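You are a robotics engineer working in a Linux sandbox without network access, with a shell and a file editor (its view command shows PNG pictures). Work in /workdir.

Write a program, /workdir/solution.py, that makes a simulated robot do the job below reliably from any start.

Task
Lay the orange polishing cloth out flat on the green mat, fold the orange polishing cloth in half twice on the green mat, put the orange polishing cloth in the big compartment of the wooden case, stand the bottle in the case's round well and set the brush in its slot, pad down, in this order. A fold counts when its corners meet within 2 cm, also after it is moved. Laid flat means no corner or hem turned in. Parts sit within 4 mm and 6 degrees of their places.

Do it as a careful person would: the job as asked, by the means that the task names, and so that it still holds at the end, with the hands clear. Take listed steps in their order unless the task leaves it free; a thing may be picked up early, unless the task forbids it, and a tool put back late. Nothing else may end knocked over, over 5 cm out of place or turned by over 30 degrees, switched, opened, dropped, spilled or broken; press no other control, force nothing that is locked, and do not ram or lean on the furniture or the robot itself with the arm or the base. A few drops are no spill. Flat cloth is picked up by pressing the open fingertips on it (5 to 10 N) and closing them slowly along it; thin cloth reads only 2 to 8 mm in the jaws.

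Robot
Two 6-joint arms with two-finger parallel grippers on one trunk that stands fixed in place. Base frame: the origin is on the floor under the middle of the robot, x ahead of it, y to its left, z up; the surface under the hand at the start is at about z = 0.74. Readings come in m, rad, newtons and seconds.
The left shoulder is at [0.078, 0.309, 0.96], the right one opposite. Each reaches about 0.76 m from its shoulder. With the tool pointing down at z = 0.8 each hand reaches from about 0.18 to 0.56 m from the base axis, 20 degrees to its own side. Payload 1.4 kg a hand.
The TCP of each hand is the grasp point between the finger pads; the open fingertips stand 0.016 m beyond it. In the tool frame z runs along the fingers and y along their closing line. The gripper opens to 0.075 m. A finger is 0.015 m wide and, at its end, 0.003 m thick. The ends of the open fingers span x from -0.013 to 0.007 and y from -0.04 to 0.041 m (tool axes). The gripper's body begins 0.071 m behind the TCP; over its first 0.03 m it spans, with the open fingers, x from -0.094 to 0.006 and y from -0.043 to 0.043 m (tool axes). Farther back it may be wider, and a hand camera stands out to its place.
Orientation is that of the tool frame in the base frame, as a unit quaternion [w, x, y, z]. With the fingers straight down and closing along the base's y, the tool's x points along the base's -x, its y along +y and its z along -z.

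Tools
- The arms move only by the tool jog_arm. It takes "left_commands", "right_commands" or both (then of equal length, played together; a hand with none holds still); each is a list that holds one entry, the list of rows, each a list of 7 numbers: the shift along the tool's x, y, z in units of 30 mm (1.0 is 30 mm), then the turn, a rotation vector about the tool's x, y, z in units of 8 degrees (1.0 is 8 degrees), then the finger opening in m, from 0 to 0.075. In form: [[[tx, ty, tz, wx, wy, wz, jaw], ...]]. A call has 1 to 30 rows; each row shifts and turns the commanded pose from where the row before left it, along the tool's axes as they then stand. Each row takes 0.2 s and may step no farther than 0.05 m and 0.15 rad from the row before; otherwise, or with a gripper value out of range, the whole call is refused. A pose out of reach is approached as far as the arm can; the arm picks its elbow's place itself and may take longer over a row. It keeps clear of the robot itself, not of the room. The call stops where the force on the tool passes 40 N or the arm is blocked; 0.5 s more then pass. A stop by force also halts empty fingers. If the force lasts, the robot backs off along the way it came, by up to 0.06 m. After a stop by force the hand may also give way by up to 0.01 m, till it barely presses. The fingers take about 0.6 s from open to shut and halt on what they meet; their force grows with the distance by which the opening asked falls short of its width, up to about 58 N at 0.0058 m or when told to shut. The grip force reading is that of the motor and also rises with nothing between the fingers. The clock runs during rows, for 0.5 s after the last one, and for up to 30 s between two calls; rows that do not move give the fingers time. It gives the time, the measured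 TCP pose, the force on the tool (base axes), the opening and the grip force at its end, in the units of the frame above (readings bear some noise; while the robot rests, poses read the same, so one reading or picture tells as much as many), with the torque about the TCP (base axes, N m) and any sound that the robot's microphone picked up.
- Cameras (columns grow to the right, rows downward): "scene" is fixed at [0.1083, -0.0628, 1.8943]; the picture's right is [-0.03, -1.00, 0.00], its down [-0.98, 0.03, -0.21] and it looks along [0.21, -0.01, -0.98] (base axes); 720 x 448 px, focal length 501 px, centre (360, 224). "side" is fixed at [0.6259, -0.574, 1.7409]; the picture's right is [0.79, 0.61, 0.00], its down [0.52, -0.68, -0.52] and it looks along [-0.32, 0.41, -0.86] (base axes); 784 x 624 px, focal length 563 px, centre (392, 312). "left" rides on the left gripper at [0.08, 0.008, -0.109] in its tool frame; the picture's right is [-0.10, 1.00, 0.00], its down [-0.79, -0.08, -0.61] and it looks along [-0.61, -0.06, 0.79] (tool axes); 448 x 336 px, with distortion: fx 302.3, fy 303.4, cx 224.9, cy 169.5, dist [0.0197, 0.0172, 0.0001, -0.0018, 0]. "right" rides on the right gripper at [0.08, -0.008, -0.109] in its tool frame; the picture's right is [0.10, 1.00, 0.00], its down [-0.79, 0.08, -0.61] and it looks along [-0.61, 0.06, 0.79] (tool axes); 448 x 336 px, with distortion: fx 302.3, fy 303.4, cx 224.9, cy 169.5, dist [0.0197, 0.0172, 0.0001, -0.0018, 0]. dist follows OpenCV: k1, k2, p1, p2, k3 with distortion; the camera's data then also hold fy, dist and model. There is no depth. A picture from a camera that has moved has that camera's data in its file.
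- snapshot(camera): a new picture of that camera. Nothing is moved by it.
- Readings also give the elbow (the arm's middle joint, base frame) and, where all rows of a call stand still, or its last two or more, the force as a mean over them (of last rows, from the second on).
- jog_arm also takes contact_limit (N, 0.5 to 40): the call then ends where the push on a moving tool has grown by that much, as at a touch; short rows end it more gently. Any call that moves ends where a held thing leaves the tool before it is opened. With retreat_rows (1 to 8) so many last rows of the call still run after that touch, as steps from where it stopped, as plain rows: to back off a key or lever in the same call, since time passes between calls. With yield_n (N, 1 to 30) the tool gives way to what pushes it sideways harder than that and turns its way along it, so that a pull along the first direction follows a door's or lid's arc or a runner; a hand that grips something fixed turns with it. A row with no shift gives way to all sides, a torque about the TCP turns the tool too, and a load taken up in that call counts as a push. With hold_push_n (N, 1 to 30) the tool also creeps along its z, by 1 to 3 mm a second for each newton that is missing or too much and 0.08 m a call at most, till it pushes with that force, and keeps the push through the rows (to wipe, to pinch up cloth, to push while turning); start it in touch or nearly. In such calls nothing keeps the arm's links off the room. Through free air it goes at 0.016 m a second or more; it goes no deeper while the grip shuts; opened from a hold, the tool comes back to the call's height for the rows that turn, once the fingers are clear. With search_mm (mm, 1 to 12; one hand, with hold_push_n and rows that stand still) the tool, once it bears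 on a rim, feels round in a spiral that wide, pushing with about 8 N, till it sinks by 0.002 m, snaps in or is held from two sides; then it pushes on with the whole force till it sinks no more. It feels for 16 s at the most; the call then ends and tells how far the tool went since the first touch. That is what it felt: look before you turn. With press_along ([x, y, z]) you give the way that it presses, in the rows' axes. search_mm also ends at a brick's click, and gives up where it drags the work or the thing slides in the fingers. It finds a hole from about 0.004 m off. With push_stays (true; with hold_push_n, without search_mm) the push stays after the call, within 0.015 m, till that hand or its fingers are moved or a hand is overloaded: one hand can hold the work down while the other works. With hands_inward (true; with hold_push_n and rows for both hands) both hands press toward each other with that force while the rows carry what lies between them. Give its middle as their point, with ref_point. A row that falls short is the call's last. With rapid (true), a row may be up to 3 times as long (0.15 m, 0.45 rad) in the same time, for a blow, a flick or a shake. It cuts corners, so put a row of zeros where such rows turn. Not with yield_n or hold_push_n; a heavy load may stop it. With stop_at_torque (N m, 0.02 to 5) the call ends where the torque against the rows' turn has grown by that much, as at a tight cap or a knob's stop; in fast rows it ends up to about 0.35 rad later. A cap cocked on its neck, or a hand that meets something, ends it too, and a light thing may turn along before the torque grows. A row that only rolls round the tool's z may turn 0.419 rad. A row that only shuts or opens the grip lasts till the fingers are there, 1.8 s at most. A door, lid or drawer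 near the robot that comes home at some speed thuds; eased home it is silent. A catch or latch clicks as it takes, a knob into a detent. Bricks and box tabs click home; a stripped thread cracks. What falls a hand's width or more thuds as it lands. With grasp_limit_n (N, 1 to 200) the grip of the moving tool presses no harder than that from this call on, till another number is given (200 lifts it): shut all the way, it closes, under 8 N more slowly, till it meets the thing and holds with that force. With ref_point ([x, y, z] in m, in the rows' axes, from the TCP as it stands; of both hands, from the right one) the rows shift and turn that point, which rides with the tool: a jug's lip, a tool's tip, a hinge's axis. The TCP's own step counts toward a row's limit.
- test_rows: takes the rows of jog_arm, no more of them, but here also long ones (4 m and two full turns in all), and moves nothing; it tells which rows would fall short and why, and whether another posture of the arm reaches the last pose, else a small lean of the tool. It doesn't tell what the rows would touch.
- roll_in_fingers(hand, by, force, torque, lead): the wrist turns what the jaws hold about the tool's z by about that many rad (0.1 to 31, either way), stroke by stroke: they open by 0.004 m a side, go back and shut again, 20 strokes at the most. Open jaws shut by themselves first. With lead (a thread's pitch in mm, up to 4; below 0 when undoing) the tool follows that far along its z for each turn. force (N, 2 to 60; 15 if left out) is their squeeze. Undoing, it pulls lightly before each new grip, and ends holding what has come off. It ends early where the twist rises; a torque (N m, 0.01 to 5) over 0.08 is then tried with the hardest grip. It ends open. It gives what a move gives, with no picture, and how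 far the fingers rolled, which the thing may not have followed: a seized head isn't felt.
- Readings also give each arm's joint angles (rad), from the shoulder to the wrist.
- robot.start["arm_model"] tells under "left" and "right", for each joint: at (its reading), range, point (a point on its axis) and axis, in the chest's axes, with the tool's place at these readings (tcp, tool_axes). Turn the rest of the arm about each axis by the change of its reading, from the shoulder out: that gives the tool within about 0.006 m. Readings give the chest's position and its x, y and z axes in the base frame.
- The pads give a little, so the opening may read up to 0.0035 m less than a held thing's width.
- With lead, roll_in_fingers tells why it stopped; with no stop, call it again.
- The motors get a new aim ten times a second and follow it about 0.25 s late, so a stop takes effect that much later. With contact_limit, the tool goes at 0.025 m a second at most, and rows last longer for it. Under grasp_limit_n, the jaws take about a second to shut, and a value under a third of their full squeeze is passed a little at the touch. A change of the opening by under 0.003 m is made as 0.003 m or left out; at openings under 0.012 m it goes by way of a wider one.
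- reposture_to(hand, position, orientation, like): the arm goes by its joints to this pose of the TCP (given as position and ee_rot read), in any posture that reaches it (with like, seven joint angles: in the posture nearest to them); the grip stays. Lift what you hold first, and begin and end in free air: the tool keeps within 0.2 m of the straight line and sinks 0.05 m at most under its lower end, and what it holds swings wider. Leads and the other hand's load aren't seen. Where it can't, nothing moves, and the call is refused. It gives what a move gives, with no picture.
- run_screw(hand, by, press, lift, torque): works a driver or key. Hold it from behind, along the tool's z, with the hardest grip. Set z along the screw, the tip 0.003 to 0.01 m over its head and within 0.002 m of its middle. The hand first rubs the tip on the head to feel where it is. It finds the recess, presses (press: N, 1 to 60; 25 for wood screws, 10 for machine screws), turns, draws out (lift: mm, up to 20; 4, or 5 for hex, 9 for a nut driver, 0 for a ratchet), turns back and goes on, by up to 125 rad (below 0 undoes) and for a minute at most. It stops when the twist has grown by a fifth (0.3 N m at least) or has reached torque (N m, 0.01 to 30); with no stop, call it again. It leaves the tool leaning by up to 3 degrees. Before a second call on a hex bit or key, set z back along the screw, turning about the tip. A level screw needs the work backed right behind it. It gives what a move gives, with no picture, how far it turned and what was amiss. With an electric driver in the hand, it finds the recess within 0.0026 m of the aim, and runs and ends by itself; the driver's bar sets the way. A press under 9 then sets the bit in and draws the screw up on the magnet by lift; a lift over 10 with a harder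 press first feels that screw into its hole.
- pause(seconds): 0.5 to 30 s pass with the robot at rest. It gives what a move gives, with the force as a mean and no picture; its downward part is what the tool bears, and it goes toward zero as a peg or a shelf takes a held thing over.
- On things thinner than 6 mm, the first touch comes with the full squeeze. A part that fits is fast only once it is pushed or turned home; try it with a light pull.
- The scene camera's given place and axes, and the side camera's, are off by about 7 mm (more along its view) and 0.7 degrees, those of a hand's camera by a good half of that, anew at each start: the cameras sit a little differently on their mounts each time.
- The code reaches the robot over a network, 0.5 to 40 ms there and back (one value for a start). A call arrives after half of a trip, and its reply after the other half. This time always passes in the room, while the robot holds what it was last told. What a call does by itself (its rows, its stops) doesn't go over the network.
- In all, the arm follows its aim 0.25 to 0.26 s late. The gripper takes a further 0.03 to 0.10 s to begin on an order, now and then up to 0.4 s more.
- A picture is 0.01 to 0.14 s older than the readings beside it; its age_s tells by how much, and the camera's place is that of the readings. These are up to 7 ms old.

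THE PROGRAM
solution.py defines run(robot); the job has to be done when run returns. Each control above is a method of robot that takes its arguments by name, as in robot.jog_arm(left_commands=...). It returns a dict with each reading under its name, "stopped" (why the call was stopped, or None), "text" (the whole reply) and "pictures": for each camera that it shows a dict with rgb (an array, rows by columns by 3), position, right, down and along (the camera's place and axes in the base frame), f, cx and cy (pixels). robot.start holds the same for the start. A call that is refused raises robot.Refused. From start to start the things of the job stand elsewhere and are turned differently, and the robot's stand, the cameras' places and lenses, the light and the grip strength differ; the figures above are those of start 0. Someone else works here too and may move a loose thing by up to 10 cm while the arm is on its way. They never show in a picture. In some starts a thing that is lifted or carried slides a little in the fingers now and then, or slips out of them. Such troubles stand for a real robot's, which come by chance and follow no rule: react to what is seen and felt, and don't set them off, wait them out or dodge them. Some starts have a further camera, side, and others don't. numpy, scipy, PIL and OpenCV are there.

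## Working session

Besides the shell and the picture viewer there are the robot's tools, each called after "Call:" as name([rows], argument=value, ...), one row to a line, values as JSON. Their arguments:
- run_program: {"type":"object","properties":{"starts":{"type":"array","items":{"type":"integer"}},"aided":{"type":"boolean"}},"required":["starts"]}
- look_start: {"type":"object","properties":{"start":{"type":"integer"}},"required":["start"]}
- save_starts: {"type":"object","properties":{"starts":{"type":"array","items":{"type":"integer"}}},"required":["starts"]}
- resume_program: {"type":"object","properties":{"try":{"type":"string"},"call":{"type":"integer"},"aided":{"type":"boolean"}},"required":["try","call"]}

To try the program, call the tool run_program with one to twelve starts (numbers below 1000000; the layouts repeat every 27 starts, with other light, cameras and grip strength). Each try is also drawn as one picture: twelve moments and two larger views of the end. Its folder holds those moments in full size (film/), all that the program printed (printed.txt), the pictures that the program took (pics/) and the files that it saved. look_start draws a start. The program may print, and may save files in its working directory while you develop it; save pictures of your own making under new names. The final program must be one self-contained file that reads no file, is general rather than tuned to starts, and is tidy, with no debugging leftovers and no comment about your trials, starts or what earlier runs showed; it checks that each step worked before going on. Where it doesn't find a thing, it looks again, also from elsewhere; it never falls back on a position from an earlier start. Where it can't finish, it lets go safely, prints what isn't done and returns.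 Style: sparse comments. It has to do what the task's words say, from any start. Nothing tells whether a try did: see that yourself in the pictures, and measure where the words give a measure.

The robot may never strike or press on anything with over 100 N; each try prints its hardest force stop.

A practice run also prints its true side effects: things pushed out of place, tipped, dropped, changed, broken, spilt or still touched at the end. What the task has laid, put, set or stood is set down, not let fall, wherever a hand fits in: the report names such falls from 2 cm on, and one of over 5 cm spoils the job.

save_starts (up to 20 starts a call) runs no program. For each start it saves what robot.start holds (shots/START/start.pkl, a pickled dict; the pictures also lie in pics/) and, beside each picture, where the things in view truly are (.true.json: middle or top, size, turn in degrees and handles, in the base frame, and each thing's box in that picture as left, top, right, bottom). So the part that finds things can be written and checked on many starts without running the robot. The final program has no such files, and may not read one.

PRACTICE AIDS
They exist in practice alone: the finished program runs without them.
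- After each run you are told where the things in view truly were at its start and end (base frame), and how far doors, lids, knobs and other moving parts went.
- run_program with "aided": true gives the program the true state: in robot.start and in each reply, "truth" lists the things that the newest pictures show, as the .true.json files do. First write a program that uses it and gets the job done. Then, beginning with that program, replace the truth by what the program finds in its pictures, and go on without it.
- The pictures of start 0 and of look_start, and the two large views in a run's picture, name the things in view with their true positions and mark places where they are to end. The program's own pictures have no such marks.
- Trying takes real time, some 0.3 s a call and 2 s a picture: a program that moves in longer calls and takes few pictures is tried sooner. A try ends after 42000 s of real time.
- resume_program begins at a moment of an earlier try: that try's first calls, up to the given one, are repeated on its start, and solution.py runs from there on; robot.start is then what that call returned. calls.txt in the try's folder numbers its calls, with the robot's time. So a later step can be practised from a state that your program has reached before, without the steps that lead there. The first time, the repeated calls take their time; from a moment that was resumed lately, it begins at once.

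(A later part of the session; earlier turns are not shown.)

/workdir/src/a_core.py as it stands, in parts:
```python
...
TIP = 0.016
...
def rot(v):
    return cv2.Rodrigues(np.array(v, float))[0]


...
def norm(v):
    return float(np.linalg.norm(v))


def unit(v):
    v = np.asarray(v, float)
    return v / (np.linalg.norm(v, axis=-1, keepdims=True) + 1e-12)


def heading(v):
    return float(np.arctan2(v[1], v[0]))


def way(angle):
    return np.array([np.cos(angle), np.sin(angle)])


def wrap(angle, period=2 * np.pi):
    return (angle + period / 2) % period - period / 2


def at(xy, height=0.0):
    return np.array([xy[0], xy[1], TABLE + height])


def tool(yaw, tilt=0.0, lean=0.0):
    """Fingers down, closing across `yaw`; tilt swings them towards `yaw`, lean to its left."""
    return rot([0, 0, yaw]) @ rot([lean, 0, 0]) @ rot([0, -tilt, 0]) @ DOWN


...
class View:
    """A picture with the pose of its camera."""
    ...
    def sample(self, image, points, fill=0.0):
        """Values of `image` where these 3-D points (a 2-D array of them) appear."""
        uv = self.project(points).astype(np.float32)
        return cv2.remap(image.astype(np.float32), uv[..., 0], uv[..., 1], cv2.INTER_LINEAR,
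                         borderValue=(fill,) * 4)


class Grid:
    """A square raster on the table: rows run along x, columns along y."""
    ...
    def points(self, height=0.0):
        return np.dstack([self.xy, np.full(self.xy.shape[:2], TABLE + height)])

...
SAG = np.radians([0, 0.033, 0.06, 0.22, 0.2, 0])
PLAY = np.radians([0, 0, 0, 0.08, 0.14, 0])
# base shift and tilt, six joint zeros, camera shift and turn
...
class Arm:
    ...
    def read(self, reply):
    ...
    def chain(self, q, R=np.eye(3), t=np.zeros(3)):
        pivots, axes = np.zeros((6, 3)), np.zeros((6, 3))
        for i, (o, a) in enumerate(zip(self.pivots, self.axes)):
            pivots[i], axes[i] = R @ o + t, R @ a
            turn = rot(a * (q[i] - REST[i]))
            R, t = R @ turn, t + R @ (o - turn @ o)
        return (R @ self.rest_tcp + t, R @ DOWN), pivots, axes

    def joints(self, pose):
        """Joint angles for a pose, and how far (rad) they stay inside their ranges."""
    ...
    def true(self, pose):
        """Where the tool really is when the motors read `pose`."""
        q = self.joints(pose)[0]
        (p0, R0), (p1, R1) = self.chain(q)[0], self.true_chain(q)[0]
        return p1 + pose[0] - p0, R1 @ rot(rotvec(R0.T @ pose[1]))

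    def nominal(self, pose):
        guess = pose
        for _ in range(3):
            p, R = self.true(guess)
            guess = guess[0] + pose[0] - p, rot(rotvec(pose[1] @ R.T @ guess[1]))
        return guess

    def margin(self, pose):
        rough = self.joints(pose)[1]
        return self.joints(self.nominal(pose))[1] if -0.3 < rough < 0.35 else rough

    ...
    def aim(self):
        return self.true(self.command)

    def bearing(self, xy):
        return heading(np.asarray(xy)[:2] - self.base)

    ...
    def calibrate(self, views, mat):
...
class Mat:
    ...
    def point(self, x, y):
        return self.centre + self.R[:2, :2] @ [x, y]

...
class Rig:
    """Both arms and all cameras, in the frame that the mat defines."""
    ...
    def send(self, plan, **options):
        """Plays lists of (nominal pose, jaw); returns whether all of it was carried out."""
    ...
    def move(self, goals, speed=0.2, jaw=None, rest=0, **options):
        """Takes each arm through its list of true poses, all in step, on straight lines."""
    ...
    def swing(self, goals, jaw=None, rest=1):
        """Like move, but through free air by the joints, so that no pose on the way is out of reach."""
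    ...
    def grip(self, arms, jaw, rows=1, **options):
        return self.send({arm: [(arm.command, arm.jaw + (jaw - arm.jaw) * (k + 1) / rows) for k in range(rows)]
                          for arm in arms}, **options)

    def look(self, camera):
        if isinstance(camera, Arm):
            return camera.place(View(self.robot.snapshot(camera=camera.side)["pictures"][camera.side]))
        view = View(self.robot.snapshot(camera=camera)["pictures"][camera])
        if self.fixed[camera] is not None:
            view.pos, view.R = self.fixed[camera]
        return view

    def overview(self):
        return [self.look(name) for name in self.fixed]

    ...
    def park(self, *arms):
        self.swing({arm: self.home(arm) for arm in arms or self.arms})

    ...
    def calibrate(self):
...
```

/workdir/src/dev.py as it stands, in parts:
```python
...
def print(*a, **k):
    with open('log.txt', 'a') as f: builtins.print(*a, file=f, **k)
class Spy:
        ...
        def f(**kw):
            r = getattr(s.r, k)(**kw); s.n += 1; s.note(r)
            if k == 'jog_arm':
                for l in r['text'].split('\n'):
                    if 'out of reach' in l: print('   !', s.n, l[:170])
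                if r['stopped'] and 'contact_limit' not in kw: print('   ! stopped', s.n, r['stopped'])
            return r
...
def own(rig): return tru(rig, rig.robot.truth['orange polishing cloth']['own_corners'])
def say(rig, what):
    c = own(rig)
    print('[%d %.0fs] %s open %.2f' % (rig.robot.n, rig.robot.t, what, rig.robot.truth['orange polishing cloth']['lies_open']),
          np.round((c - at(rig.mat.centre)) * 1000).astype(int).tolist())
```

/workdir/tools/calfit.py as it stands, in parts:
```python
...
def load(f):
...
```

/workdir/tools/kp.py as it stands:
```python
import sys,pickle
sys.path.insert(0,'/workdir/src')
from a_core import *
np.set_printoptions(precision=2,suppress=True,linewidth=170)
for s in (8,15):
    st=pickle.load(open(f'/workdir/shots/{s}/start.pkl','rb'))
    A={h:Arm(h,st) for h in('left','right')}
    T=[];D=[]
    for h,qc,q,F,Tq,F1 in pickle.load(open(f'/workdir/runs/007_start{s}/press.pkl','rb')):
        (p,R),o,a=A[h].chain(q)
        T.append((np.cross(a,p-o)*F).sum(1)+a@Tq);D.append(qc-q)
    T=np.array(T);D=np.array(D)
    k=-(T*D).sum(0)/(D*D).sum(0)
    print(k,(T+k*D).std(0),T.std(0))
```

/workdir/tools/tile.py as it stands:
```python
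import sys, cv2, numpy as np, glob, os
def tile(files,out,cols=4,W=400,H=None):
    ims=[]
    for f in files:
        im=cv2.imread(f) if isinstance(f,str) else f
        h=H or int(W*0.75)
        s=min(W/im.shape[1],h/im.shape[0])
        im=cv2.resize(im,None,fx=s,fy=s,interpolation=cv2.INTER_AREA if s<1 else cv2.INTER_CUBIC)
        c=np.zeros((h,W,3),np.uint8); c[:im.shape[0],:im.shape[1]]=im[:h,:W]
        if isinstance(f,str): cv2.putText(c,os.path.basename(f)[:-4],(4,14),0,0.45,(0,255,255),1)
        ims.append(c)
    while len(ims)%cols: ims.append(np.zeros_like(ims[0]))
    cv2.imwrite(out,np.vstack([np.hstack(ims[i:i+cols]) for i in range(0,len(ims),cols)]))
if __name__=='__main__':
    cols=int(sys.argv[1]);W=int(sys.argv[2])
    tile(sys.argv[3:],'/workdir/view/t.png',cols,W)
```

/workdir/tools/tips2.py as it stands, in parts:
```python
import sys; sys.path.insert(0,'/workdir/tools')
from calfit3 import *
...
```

```bash
cd /workdir; sed -n '15,49p' runs/007_start8/log.txt; python3 tools/kp.py
```

```text
right [ 0.476 -0.053] 0.4 1.0812438888535911
0.02 [-0.075  0.835 23.041] [0.09 0.08 0.8 ] [-0.002  0.008 -0.    -0.004 -0.002 -0.003]
0.008 [ 1.267  0.247 11.27 ] [-0.4   0.39  0.47] [ 0.     0.005  0.005 -0.006 -0.002  0.001]
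0.004 [1.264 0.095 6.054] [0.11 0.13 0.2 ] [ 0.     0.     0.007 -0.006 -0.002  0.001]
0.0 [1.208 0.585 2.989] [-0.16  0.19  0.66] [ 0.     0.004  0.004 -0.005 -0.002 -0.   ]
-0.004 [1.509 0.779 2.087] [-1.01 -0.77  3.44] [ 0.     0.011  0.006 -0.013 -0.002 -0.   ]
-0.01 [1.412 0.877 1.688] [-1.8  -1.55  4.83] [ 0.     0.024  0.009 -0.029 -0.002 -0.   ]
-0.02 [1.412 0.39  1.089] [-3.73 -2.09  9.42] [ 0.001  0.047  0.011 -0.053  0.    -0.   ]
-0.03 [1.61  0.79  0.783] [-5.94 -3.5  14.22] [ 0.001  0.069  0.013 -0.077  0.     0.   ]
-0.02 [0.908 1.808 1.374] [-3.31 -1.98 10.52] [-0.001  0.047  0.011 -0.053  0.    -0.   ]
-0.01 [1.106 1.506 1.875] [-1.06 -0.53  5.92] [-0.002  0.024  0.009 -0.029  0.    -0.   ]
0.0 [0.907 1.407 2.077] [0.58 0.5  0.56] [-0.002  0.002  0.004 -0.002  0.    -0.   ]
0.01 [-2.671 -0.995  5.408] [ 0.11  0.23 -1.  ] [-0.002 -0.009  0.    -0.004  0.     0.001]
0.03 [-1.953  0.208 25.457] [-0.45 -0.3  -0.57] [-0.002 -0.011  0.003 -0.003 -0.     0.001]
right [ 0.346 -0.103] 0 0.8765348574093679
0.02 [ 2.057  0.388 20.9  ] [-0.1  0.2  0.6] [ 0.001 -0.001  0.008 -0.004 -0.002 -0.002]
0.008 [ 2.555  0.986 11.014] [-0.27 -0.52  0.77] [ 0.002  0.001  0.014 -0.011 -0.002 -0.001]
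0.004 [1.494 0.66  6.016] [-0.87 -0.34  0.47] [-0.     0.     0.008 -0.009 -0.002 -0.002]
0.0 [1.749 1.022 2.234] [-0.5  -0.5   0.47] [ 0.     0.001  0.01  -0.011 -0.002 -0.002]
-0.004 [ 2.386  1.739 -0.242] [0.41 0.41 3.93] [-0.001  0.006  0.01  -0.01  -0.002 -0.002]
-0.01 [ 2.389  1.837 -0.543] [-0.24 -0.4   5.42] [-0.001  0.021  0.013 -0.028 -0.002 -0.003]
-0.02 [ 2.425  1.694 -0.926] [-2.06 -0.29 11.73] [-0.002  0.046  0.016 -0.057 -0.007 -0.005]
-0.03 [ 2.584  1.186 -1.608] [-3.45 -1.18 18.39] [-0.004  0.07   0.022 -0.089 -0.016 -0.01 ]
-0.02 [ 2.28   1.699 -1.114] [-0.93 -0.1  12.57] [-0.006  0.043  0.02  -0.061 -0.016 -0.01 ]
-0.01 [ 2.807  1.097 -0.679] [0.15 1.12 6.42] [-0.005  0.018  0.017 -0.032 -0.016 -0.008]
0.0 [ 0.852 -0.281 -0.213] [ 1.23  1.24 -0.02] [-0.003 -0.003  0.003 -0.001 -0.013 -0.006]
0.01 [-1.291 -1.87   7.806] [-0.17 -0.16 -0.45] [-0.003 -0.006 -0.001  0.    -0.009 -0.004]
0.03 [-1.595 -1.478 28.049] [ 0.27 -0.05 -0.72] [-0.004 -0.006 -0.004  0.001 -0.009 -0.005]
jaw 0.0 0.0 45.4 0.9000000000000057
jaw 0.003 0.004 0.0 1.2999999999999972
jaw 0.006 0.0059 0.0 1.2999999999999972
jaw 0.02 0.0201 0.0 0.9000000000000057
jaw 0.075 0.075 0.0 1.2000000000000028
jaw 0.0 0.0 45.5 1.0999999999999943
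jaw 0.075 0.075 0.0 1.1000000000000085
[16.05 72.73 63.1  11.99  5.18  5.55] [0.11 0.37 0.39 0.21 0.05 0.03] [0.11 1.71 0.58 0.41 0.06 0.04]
[-24.7   66.82  78.78  13.8    5.53  -1.32] [0.14 0.4  0.25 0.17 0.05 0.03] [0.13 1.51 0.46 0.38 0.05 0.03]
```

```bash
cd /workdir; python3 - <<'E'
s=open('src/a_core.py').read()
s=s.replace("PLAY = np","STIFFNESS = np.array([80, 80, 80, 10, 10, 10])\nPLAY = np")
s=s.replace('''    def bearing(self, xy):''','''    def pressing(self, pose, newtons):
        """The command under which the fingertips at `pose` bear straight down with this force."""
        q = self.joints(self.nominal(pose))[0]
        (p, R), o, a = self.chain(q)
        return self.chain(q - newtons * np.cross(a, p + R @ [0, 0, TIP] - o)[:, 2] / STIFFNESS)[0]

    def bearing(self, xy):''')
open('src/a_core.py','w').write(s)
E
cat > src/exp3.py <<'E'
def orange(rgb):
    im = cv2.GaussianBlur(rgb.astype(np.float32), (0, 0), 0.8)
    return (im[..., 0] - im[..., 1]) / (im.sum(2) + 10) > 0.2
def tipped(xy, h, R):
    low = np.array([0.0056 * np.clip(-R[2, 0] * 8, -1, 1), 0, TIP])
    return at(xy, h) - R @ low, R
def reach_tool(arm, xy, h, yaw, least=0.0):
    b = way(arm.bearing(xy))
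    for tilt in np.arange(least, 1.3, 0.05):
        R = rot(tilt * np.array([b[1], -b[0], 0])) @ tool(yaw)
        if arm.margin(tipped(xy, h, R)) > 0.12: return R
    print('NOREACH', xy, h, yaw); return R
def pinch(rig, arm, xy, yaw, gap, push=6):
    for tilt in np.arange(0, 0.7, 0.05):
        R = tool(yaw, tilt * np.sign(np.cos(yaw - arm.bearing(xy))))
        if min(arm.margin(tipped(xy, h, R)) for h in (0, 0.07)) > 0.15: break
    print('tilt', tilt)
    rig.swing({arm: tipped(xy, 0.07, R)}, jaw=gap)
    rig.move({arm: tipped(xy, 0.01, R)}, speed=0.1)
    rig.look(arm)
    t = rig.robot.t
    pose = tipped(xy, 0, R)
    rig.send({arm: [(arm.pressing(pose, f), gap) for f in np.linspace(0, push, 5)]})
    print('pushed', arm.pose[0] - pose[0], arm.force, rig.robot.t - t)
    rig.grip([arm], 0, rows=1)
    print('closed', arm.pose[0] - pose[0], arm.force, arm.width, arm.grip, rig.robot.t - t)
    rig.move({arm: tipped(xy, 0.05, R)}, speed=0.1, rest=2)
    print('lifted', arm.pose[0] - pose[0], arm.force, arm.width, arm.grip)
    rig.look(arm)
def run(robot):
    rig = Rig(Spy(robot)); rig.calibrate()
    say(rig, 'cal')
    A, L_ = rig.right, rig.left
    c = own(rig)[2]
    v = rig.look('scene'); g = Grid(c, 0.04, 0.002)
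    m = (v.sample(orange(v.rgb), g.points()) > 0.5) & (np.linalg.norm(g.xy - c[:2], axis=2) < 0.03)
    b = unit(g.xy[m].mean(0) - c[:2])
    xy = c[:2] + b * 0.022
    yaw = A.bearing(xy) + wrap(heading(b) - A.bearing(xy), np.pi)
    pinch(rig, A, xy, yaw, 0.036)
    say(rig, 'pinched')
    tail, end = rig.mat.point(0.04, 0.06), rig.mat.point(-0.06, -0.27)
    yaw = heading(tail - end)
    for k in range(3):
        mid = rig.mat.point(-0.03, -0.15)
        rig.swing({A: tipped(mid, 0.33, reach_tool(A, mid, 0.33, A.bearing(mid)))})
        rig.swing({A: tipped(tail, 0.37, reach_tool(A, tail, 0.37, yaw))}, rest=6)
        rig.overview(); say(rig, 'hang')
        if k == 1:
            tail2, end2 = tail + [0.0, 0.0], end
        path = []
        for t in np.linspace(0.1, 1, 10):
            xy, h = tail + (end - tail) * t, 0.345 * (1 - t) + 0.02 * t
            path.append(tipped(xy, h, reach_tool(A, xy, h, yaw)))
        rig.move({A: path}, speed=(0.1, 0.21, 0.21)[k], rest=3)
        rig.look(A); rig.overview(); say(rig, 'laid')
        if k == 1: yaw -= 0.7
    rig.grip([A], 0.04)
    rig.move({A: (A.aim[0] + [0, 0, 0.08], A.aim[1])}); rig.park(A)
    rig.overview(); say(rig, 'free')
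E
cat src/a_core.py src/dev.py src/exp3.py > solution.py
```

```text
(no output)
```

Call:
run_program(starts=[6,8,13,24], aided=true)

```text
start 6: the program ran to its end; ended at 94 s after 75 calls; force stops 0; side effects: none; picture: runs/008_start6/film.png
truly, at the start (base frame, m): orange polishing cloth middle [0.467, -0.399, 0.757], its own corners [[0.415, -0.306, 0.741], [0.476, -0.368, 0.741], [0.572, -0.44, 0.741], [0.403, -0.442, 0.741]], 30% lying open; green mat top [0.475, -0.105, 0.74], turned -90.0 degrees; big compartment of the wooden case top [0.435, 0.248, 0.75], turned -90.0 degrees; cleaner bottle middle [0.499, 0.487, 0.789], turned 25.0 degrees; record brush middle [0.399, 0.382, 0.76], turned -81.0 degrees; cleaning job tray middle [0.435, 0.26, 0.747], turned -90.0 degrees; wooden case middle [0.435, 0.218, 0.758], turned -90.0 degrees
truly, at the end (base frame, m): orange polishing cloth middle [0.42, -0.253, 0.747], its own corners [[0.456, -0.078, 0.741], [0.469, -0.262, 0.741], [0.432, -0.369, 0.741], [0.451, -0.284, 0.741]], 52% lying open; green mat top [0.475, -0.105, 0.74], turned -90.0 degrees; big compartment of the wooden case top [0.435, 0.248, 0.75], turned -90.0 degrees; cleaner bottle middle [0.499, 0.487, 0.789], turned 25.0 degrees; record brush middle [0.399, 0.382, 0.76], turned -81.0 degrees; cleaning job tray middle [0.435, 0.26, 0.747], turned -90.0 degrees; wooden case middle [0.435, 0.218, 0.758], turned -90.0 degrees; channel one fader middle [0.434, -0.747, 0.789], slid to 0.0 (shut 0.0, open 0.07); channel two fader middle [0.431, -0.778, 0.789], slid to 0.008 (shut 0.0, open 0.07)
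truly, parts that move: channel one fader slides from 0 (shut) to 70 (open) mm: 0 at the start, 0 to 0 on the way, 0 at the end; channel two fader slides from 0 (shut) to 70 (open) mm: 8 at the start, 8 to 8 on the way, 8 at the end; channel three fader slides from 0 (shut) to 70 (open) mm: 4 at the start, 4 to 4 on the way, 4 at the end; channel four fader slides from 0 (shut) to 70 (open) mm: 0 at the start, 0 to 0 on the way, 0 at the end; channel five fader slides from 0 (shut) to 70 (open) mm: 8 at the start, 8 to 8 on the way, 8 at the end

start 8: the program ran to its end; ended at 97 s after 75 calls; force stops 0; side effects: none; picture: runs/008_start8/film.png
truly, at the start (base frame, m): orange polishing cloth middle [0.462, -0.385, 0.754], its own corners [[0.44, -0.281, 0.741], [0.469, -0.356, 0.741], [0.56, -0.476, 0.741], [0.374, -0.395, 0.741]], 35% lying open; green mat top [0.425, -0.055, 0.74], turned -90.0 degrees; big compartment of the wooden case top [0.385, 0.298, 0.75], turned -90.0 degrees; cleaner bottle middle [0.453, 0.543, 0.789], turned -13.0 degrees; record brush middle [0.349, 0.432, 0.76], turned -81.0 degrees; cleaning job tray middle [0.385, 0.31, 0.747], turned -90.0 degrees; wooden case middle [0.385, 0.268, 0.758], turned -90.0 degrees
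truly, at the end (base frame, m): orange polishing cloth middle [0.363, -0.21, 0.746], its own corners [[0.414, -0.062, 0.742], [0.306, -0.172, 0.757], [0.302, -0.383, 0.751], [0.337, -0.139, 0.746]], 44% lying open; green mat top [0.425, -0.055, 0.74], turned -90.0 degrees; big compartment of the wooden case top [0.385, 0.298, 0.75], turned -90.0 degrees; cleaner bottle middle [0.453, 0.543, 0.789], turned -13.0 degrees; record brush middle [0.349, 0.432, 0.76], turned -81.0 degrees; cleaning job tray middle [0.385, 0.31, 0.747], turned -90.0 degrees; wooden case middle [0.385, 0.268, 0.758], turned -90.0 degrees; channel one fader middle [0.384, -0.697, 0.789], slid to 0.0 (shut 0.0, open 0.07); channel two fader middle [0.381, -0.728, 0.789], slid to 0.008 (shut 0.0, open 0.07); channel three fader middle [0.366, -0.755, 0.789], slid to 0.004 (shut 0.0, open 0.07); channel four fader middle [0.351, -0.781, 0.789], slid to 0.0 (shut 0.0, open 0.07); channel five fader middle [0.347, -0.812, 0.789], slid to 0.008 (shut 0.0, open 0.07)
truly, parts that move: channel one fader slides from 0 (shut) to 70 (open) mm: 0 at the start, 0 to 0 on the way, 0 at the end; channel two fader slides from 0 (shut) to 70 (open) mm: 8 at the start, 8 to 8 on the way, 8 at the end; channel three fader slides from 0 (shut) to 70 (open) mm: 4 at the start, 4 to 4 on the way, 4 at the end; channel four fader slides from 0 (shut) to 70 (open) mm: 0 at the start, 0 to 0 on the way, 0 at the end; channel five fader slides from 0 (shut) to 70 (open) mm: 8 at the start, 8 to 8 on the way, 8 at the end; channel six fader slides from 0 (shut) to 70 (open) mm: 4 at the start, 4 to 4 on the way, 4 at the end; mixer effect knob turns from -135 (shut) to 135 (open) degrees: 10 at the start, 10 to 10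 on the way, 10 at the end

start 13: the program ran to its end; ended at 96 s after 75 calls; force stops 0; side effects: none; picture: runs/008_start13/film.png
truly, at the start (base frame, m): orange polishing cloth middle [0.448, -0.372, 0.758], its own corners [[0.405, -0.262, 0.741], [0.452, -0.32, 0.741], [0.543, -0.42, 0.741], [0.399, -0.419, 0.741]], 26% lying open; green mat top [0.475, -0.105, 0.74], turned -90.0 degrees; big compartment of the wooden case top [0.435, 0.248, 0.75], turned -90.0 degrees; cleaner bottle middle [0.532, 0.465, 0.789], turned -112.0 degrees; record brush middle [0.399, 0.382, 0.76], turned -81.0 degrees; cleaning job tray middle [0.435, 0.26, 0.747], turned -90.0 degrees; wooden case middle [0.435, 0.218, 0.758], turned -90.0 degrees
truly, at the end (base frame, m): orange polishing cloth middle [0.427, -0.24, 0.748], its own corners [[0.501, -0.09, 0.743], [0.459, -0.198, 0.741], [0.416, -0.414, 0.745], [0.453, -0.207, 0.741]], 46% lying open; green mat top [0.475, -0.105, 0.74], turned -90.0 degrees; big compartment of the wooden case top [0.435, 0.248, 0.75], turned -90.0 degrees; cleaner bottle middle [0.532, 0.465, 0.789], turned -112.0 degrees; record brush middle [0.399, 0.382, 0.76], turned -81.0 degrees; cleaning job tray middle [0.435, 0.26, 0.747], turned -90.0 degrees; wooden case middle [0.435, 0.218, 0.758], turned -90.0 degrees; channel one fader middle [0.434, -0.747, 0.789], slid to 0.0 (shut 0.0, open 0.07); channel two fader middle [0.431, -0.778, 0.789], slid to 0.008 (shut 0.0, open 0.07); channel three fader middle [0.416, -0.805, 0.789], slid to 0.004 (shut 0.0, open 0.07)
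truly, parts that move: channel one fader slides from 0 (shut) to 70 (open) mm: 0 at the start, 0 to 0 on the way, 0 at the end; channel two fader slides from 0 (shut) to 70 (open) mm: 8 at the start, 8 to 8 on the way, 8 at the end; channel three fader slides from 0 (shut) to 70 (open) mm: 4 at the start, 4 to 4 on the way, 4 at the end; channel four fader slides from 0 (shut) to 70 (open) mm: 0 at the start, 0 to 0 on the way, 0 at the end

start 24: the program ran to its end; ended at 95 s after 75 calls; force stops 0; side effects: none; picture: runs/008_start24/film.png
truly, at the start (base frame, m): orange polishing cloth middle [0.482, -0.344, 0.755], its own corners [[0.504, -0.234, 0.741], [0.519, -0.321, 0.741], [0.544, -0.427, 0.741], [0.425, -0.367, 0.742]], 34% lying open; green mat top [0.475, -0.055, 0.74], turned -90.0 degrees; big compartment of the wooden case top [0.435, 0.298, 0.75], turned -90.0 degrees; cleaner bottle middle [0.498, 0.512, 0.789], turned -99.0 degrees; record brush middle [0.399, 0.432, 0.76], turned -81.0 degrees; cleaning job tray middle [0.435, 0.31, 0.747], turned -90.0 degrees; wooden case middle [0.435, 0.268, 0.758], turned -90.0 degrees
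truly, at the end (base frame, m): orange polishing cloth middle [0.414, -0.192, 0.748], its own corners [[0.451, -0.026, 0.741], [0.475, -0.171, 0.741], [0.435, -0.347, 0.747], [0.474, -0.176, 0.741]], 39% lying open; green mat top [0.475, -0.055, 0.74], turned -90.0 degrees; big compartment of the wooden case top [0.435, 0.298, 0.75], turned -90.0 degrees; cleaner bottle middle [0.498, 0.512, 0.789], turned -99.0 degrees; record brush middle [0.399, 0.432, 0.76], turned -81.0 degrees; cleaning job tray middle [0.435, 0.31, 0.747], turned -90.0 degrees; wooden case middle [0.435, 0.268, 0.758], turned -90.0 degrees; channel one fader middle [0.434, -0.697, 0.789], slid to 0.0 (shut 0.0, open 0.07); channel two fader middle [0.431, -0.728, 0.789], slid to 0.008 (shut 0.0, open 0.07); channel three fader middle [0.416, -0.755, 0.789], slid to 0.004 (shut 0.0, open 0.07); channel four fader middle [0.401, -0.781, 0.789], slid to 0.0 (shut 0.0, open 0.07); channel five fader middle [0.397, -0.812, 0.789], slid to 0.008 (shut 0.0, open 0.07)
truly, parts that move: channel one fader slides from 0 (shut) to 70 (open) mm: 0 at the start, 0 to 0 on the way, 0 at the end; channel two fader slides from 0 (shut) to 70 (open) mm: 8 at the start, 8 to 8 on the way, 8 at the end; channel three fader slides from 0 (shut) to 70 (open) mm: 4 at the start, 4 to 4 on the way, 4 at the end; channel four fader slides from 0 (shut) to 70 (open) mm: 0 at the start, 0 to 0 on the way, 0 at the end; channel five fader slides from 0 (shut) to 70 (open) mm: 8 at the start, 8 to 8 on the way, 8 at the end; channel six fader slides from 0 (shut) to 70 (open) mm: 4 at the start, 4 to 4 on the way, 4 at the end
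```

```bash
cd /workdir; cat runs/008_start*/log.txt; cat > tools/ortho.py <<'E'
import sys,json,glob,os
sys.path.insert(0,'/workdir/src');sys.path.insert(0,'/workdir/tools')
from a_core import *
from tile import tile
def loadview(f):
    d=json.load(open(f[:-4]+'.json'));d['rgb']=cv2.imread(f)[:,:,::-1]
    return View(d)
def ortho(f,c,half=0.3,step=0.0015):
    v=loadview(f);g=Grid(c,half,step)
    o=np.ascontiguousarray(v.sample(v.rgb,g.points())[::-1,::-1,::-1].astype(np.uint8))
    cv2.putText(o,f.split('/')[-3][4:]+' '+os.path.basename(f)[:-4],(4,14),0,0.45,(0,255,255),1)
    return o
def matof(d):
    s=int(d.rstrip('/').split('start')[-1])%27
    return np.array([x for x in json.load(open(f'/workdir/shots/{s}/pics/000_scene.true.json'))['things'] if x['name']=='green mat'][0]['top'])
if __name__=='__main__':
    cols=int(sys.argv[1]);W=int(sys.argv[2])
    tile([ortho(f,matof(os.path.dirname(os.path.dirname(f)))+[0,-0.08,0]) for f in sys.argv[3:]],'/workdir/view/t.png',cols,W,W)
E
python3 tools/ortho.py 4 300 $(for d in runs/008_start*; do ls $d/pics/*side.png | tail -n 6 | sed -n '1p;3p;5p'; ls $d/pics/*scene.png | tail -n 1; done)
```

```text
[37 47s] cal open 0.26 [[-70, -157, 1], [-23, -215, 1], [68, -315, 1], [-76, -314, 1]]
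tilt 0.0
pushed [0.001 0.001 0.   ] [ 2.8 -0.7  8.4] 1.5
closed [-0.     0.001  0.   ] [-1.05  0.28  5.68] 0.0017 52.1 3.0
lifted [0.    0.001 0.047] [ 0.79 -0.09 -0.5 ] 0.0017 52.0
[45 55s] pinched open 0.25 [[-68, -158, 1], [-23, -215, 1], [67, -314, 57], [-73, -319, 1]]
[49 61s] hang open 0.15 [[-32, 8, 54], [54, 69, 154], [35, 80, 394], [55, 76, 149]]
[54 69s] laid open 0.38 [[0, 5, 1], [-6, -143, 1], [-49, -248, 33], [-27, -173, 0]]
[58 75s] hang open 0.14 [[-16, 35, 46], [72, 55, 151], [37, 80, 391], [75, 76, 149]]
[62 81s] laid open 0.37 [[52, -18, 1], [-7, -123, 1], [-50, -249, 34], [20, -147, 1]]
[66 86s] hang open 0.13 [[-28, 43, 41], [64, 78, 155], [46, 67, 395], [63, 85, 144]]
[70 92s] laid open 0.45 [[26, 15, 4], [-16, -93, 1], [-41, -258, 32], [-22, -102, 1]]
[75 96s] free open 0.46 [[26, 15, 3], [-16, -93, 1], [-59, -309, 5], [-22, -102, 1]]
[37 46s] cal open 0.34 [[29, -179, 1], [44, -266, 1], [69, -372, 1], [-50, -312, 2]]
tilt 0.0
pushed [ 0.001  0.001 -0.001] [-1.  -1.4  6.3] 1.6000000000000014
closed [-0.001  0.001 -0.001] [-0.07  0.23  5.97] 0.0018 52.2 3.299999999999997
lifted [ 0.001 -0.     0.045] [ 1.6  -0.3  -0.32] 0.0018 51.8
[45 55s] pinched open 0.34 [[29, -178, 1], [44, -266, 1], [66, -371, 56], [-54, -316, 2]]
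[49 61s] hang open 0.15 [[5, 24, 43], [51, 103, 157], [31, 76, 391], [47, 71, 149]]
[54 69s] laid open 0.37 [[-21, -32, 6], [52, -145, 22], [-50, -251, 32], [31, -127, 17]]
[58 75s] hang open 0.14 [[-11, 20, 48], [40, 87, 153], [34, 72, 394], [65, 80, 150]]
[62 80s] laid open 0.39 [[-20, 1, 1], [20, -136, 1], [-49, -251, 33], [25, -142, 1]]
[66 86s] hang open 0.14 [[-6, 62, 36], [52, 107, 157], [46, 57, 395], [89, 68, 145]]
[70 91s] laid open 0.38 [[-24, 28, 1], [0, -116, 1], [-41, -258, 32], [-1, -121, 1]]
[75 95s] free open 0.39 [[-24, 29, 1], [0, -116, 1], [-40, -292, 7], [-1, -121, 1]]
[37 44s] cal open 0.30 [[-60, -201, 1], [1, -263, 1], [97, -335, 1], [-72, -337, 1]]
tilt 0.25
pushed [-0.001 -0.003  0.   ] [ 1.  -0.6  5.7] 1.5
closed [-0.003  0.001 -0.   ] [ 0.59 -0.03  6.47] 0.0018 59.1 3.1000000000000014
lifted [-0.001 -0.001  0.044] [ 0.05 -0.04 -0.67] 0.0018 58.7
[45 53s] pinched open 0.32 [[-69, -202, 1], [1, -262, 1], [96, -335, 55], [-72, -355, 1]]
[49 59s] hang open 0.12 [[-19, 62, 57], [56, 35, 161], [39, 80, 385], [65, 53, 155]]
[54 67s] laid open 0.43 [[-56, 7, 1], [7, -130, 1], [-50, -250, 25], [-3, -137, 1]]
[58 73s] hang open 0.13 [[-14, 60, 55], [57, 37, 161], [37, 78, 387], [62, 46, 158]]
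[62 78s] laid open 0.43 [[-26, 5, 1], [2, -162, 1], [-50, -249, 28], [10, -177, 1]]
[66 84s] hang open 0.12 [[2, 78, 52], [48, 23, 158], [55, 67, 388], [61, 29, 157]]
[70 89s] laid open 0.49 [[-19, 26, 1], [-6, -157, 1], [-42, -260, 25], [-24, -179, 0]]
[75 94s] free open 0.52 [[-19, 27, 1], [-6, -157, 1], [-43, -264, 1], [-24, -179, 1]]
[37 47s] cal open 0.35 [[15, -226, 1], [44, -301, 1], [135, -421, 1], [-51, -340, 1]]
tilt 0.2
pushed [-0.    -0.001 -0.   ] [ 1.9 -1.1  5.7] 1.6000000000000014
closed [-0.001  0.002 -0.001] [ 1.38 -0.1   7.82] 0.0019 58.8 2.700000000000003
lifted [-0.001  0.001  0.048] [ 0.08  0.13 -0.78] 0.0019 59.0
[45 55s] pinched open 0.33 [[15, -226, 1], [44, -301, 1], [134, -419, 57], [-52, -354, 1]]
[49 62s] hang open 0.11 [[38, -11, 52], [-40, 79, 163], [42, 76, 385], [21, 88, 167]]
[54 70s] laid open 0.32 [[8, -50, 1], [-70, -139, 1], [-52, -251, 26], [-65, -105, 13]]
[58 76s] hang open 0.11 [[33, 1, 55], [-29, 61, 165], [40, 76, 384], [12, 90, 162]]
[62 81s] laid open 0.35 [[-2, -74, 1], [-50, -151, 1], [-52, -253, 26], [-58, -103, 14]]
[66 87s] hang open 0.10 [[24, 2, 47], [22, 118, 171], [49, 67, 386], [22, 108, 156]]
[70 92s] laid open 0.40 [[-11, -7, 2], [-119, -117, 17], [-43, -261, 26], [-88, -84, 6]]
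[75 96s] free open 0.44 [[-11, -7, 2], [-119, -117, 17], [-123, -328, 11], [-88, -84, 6]]
```

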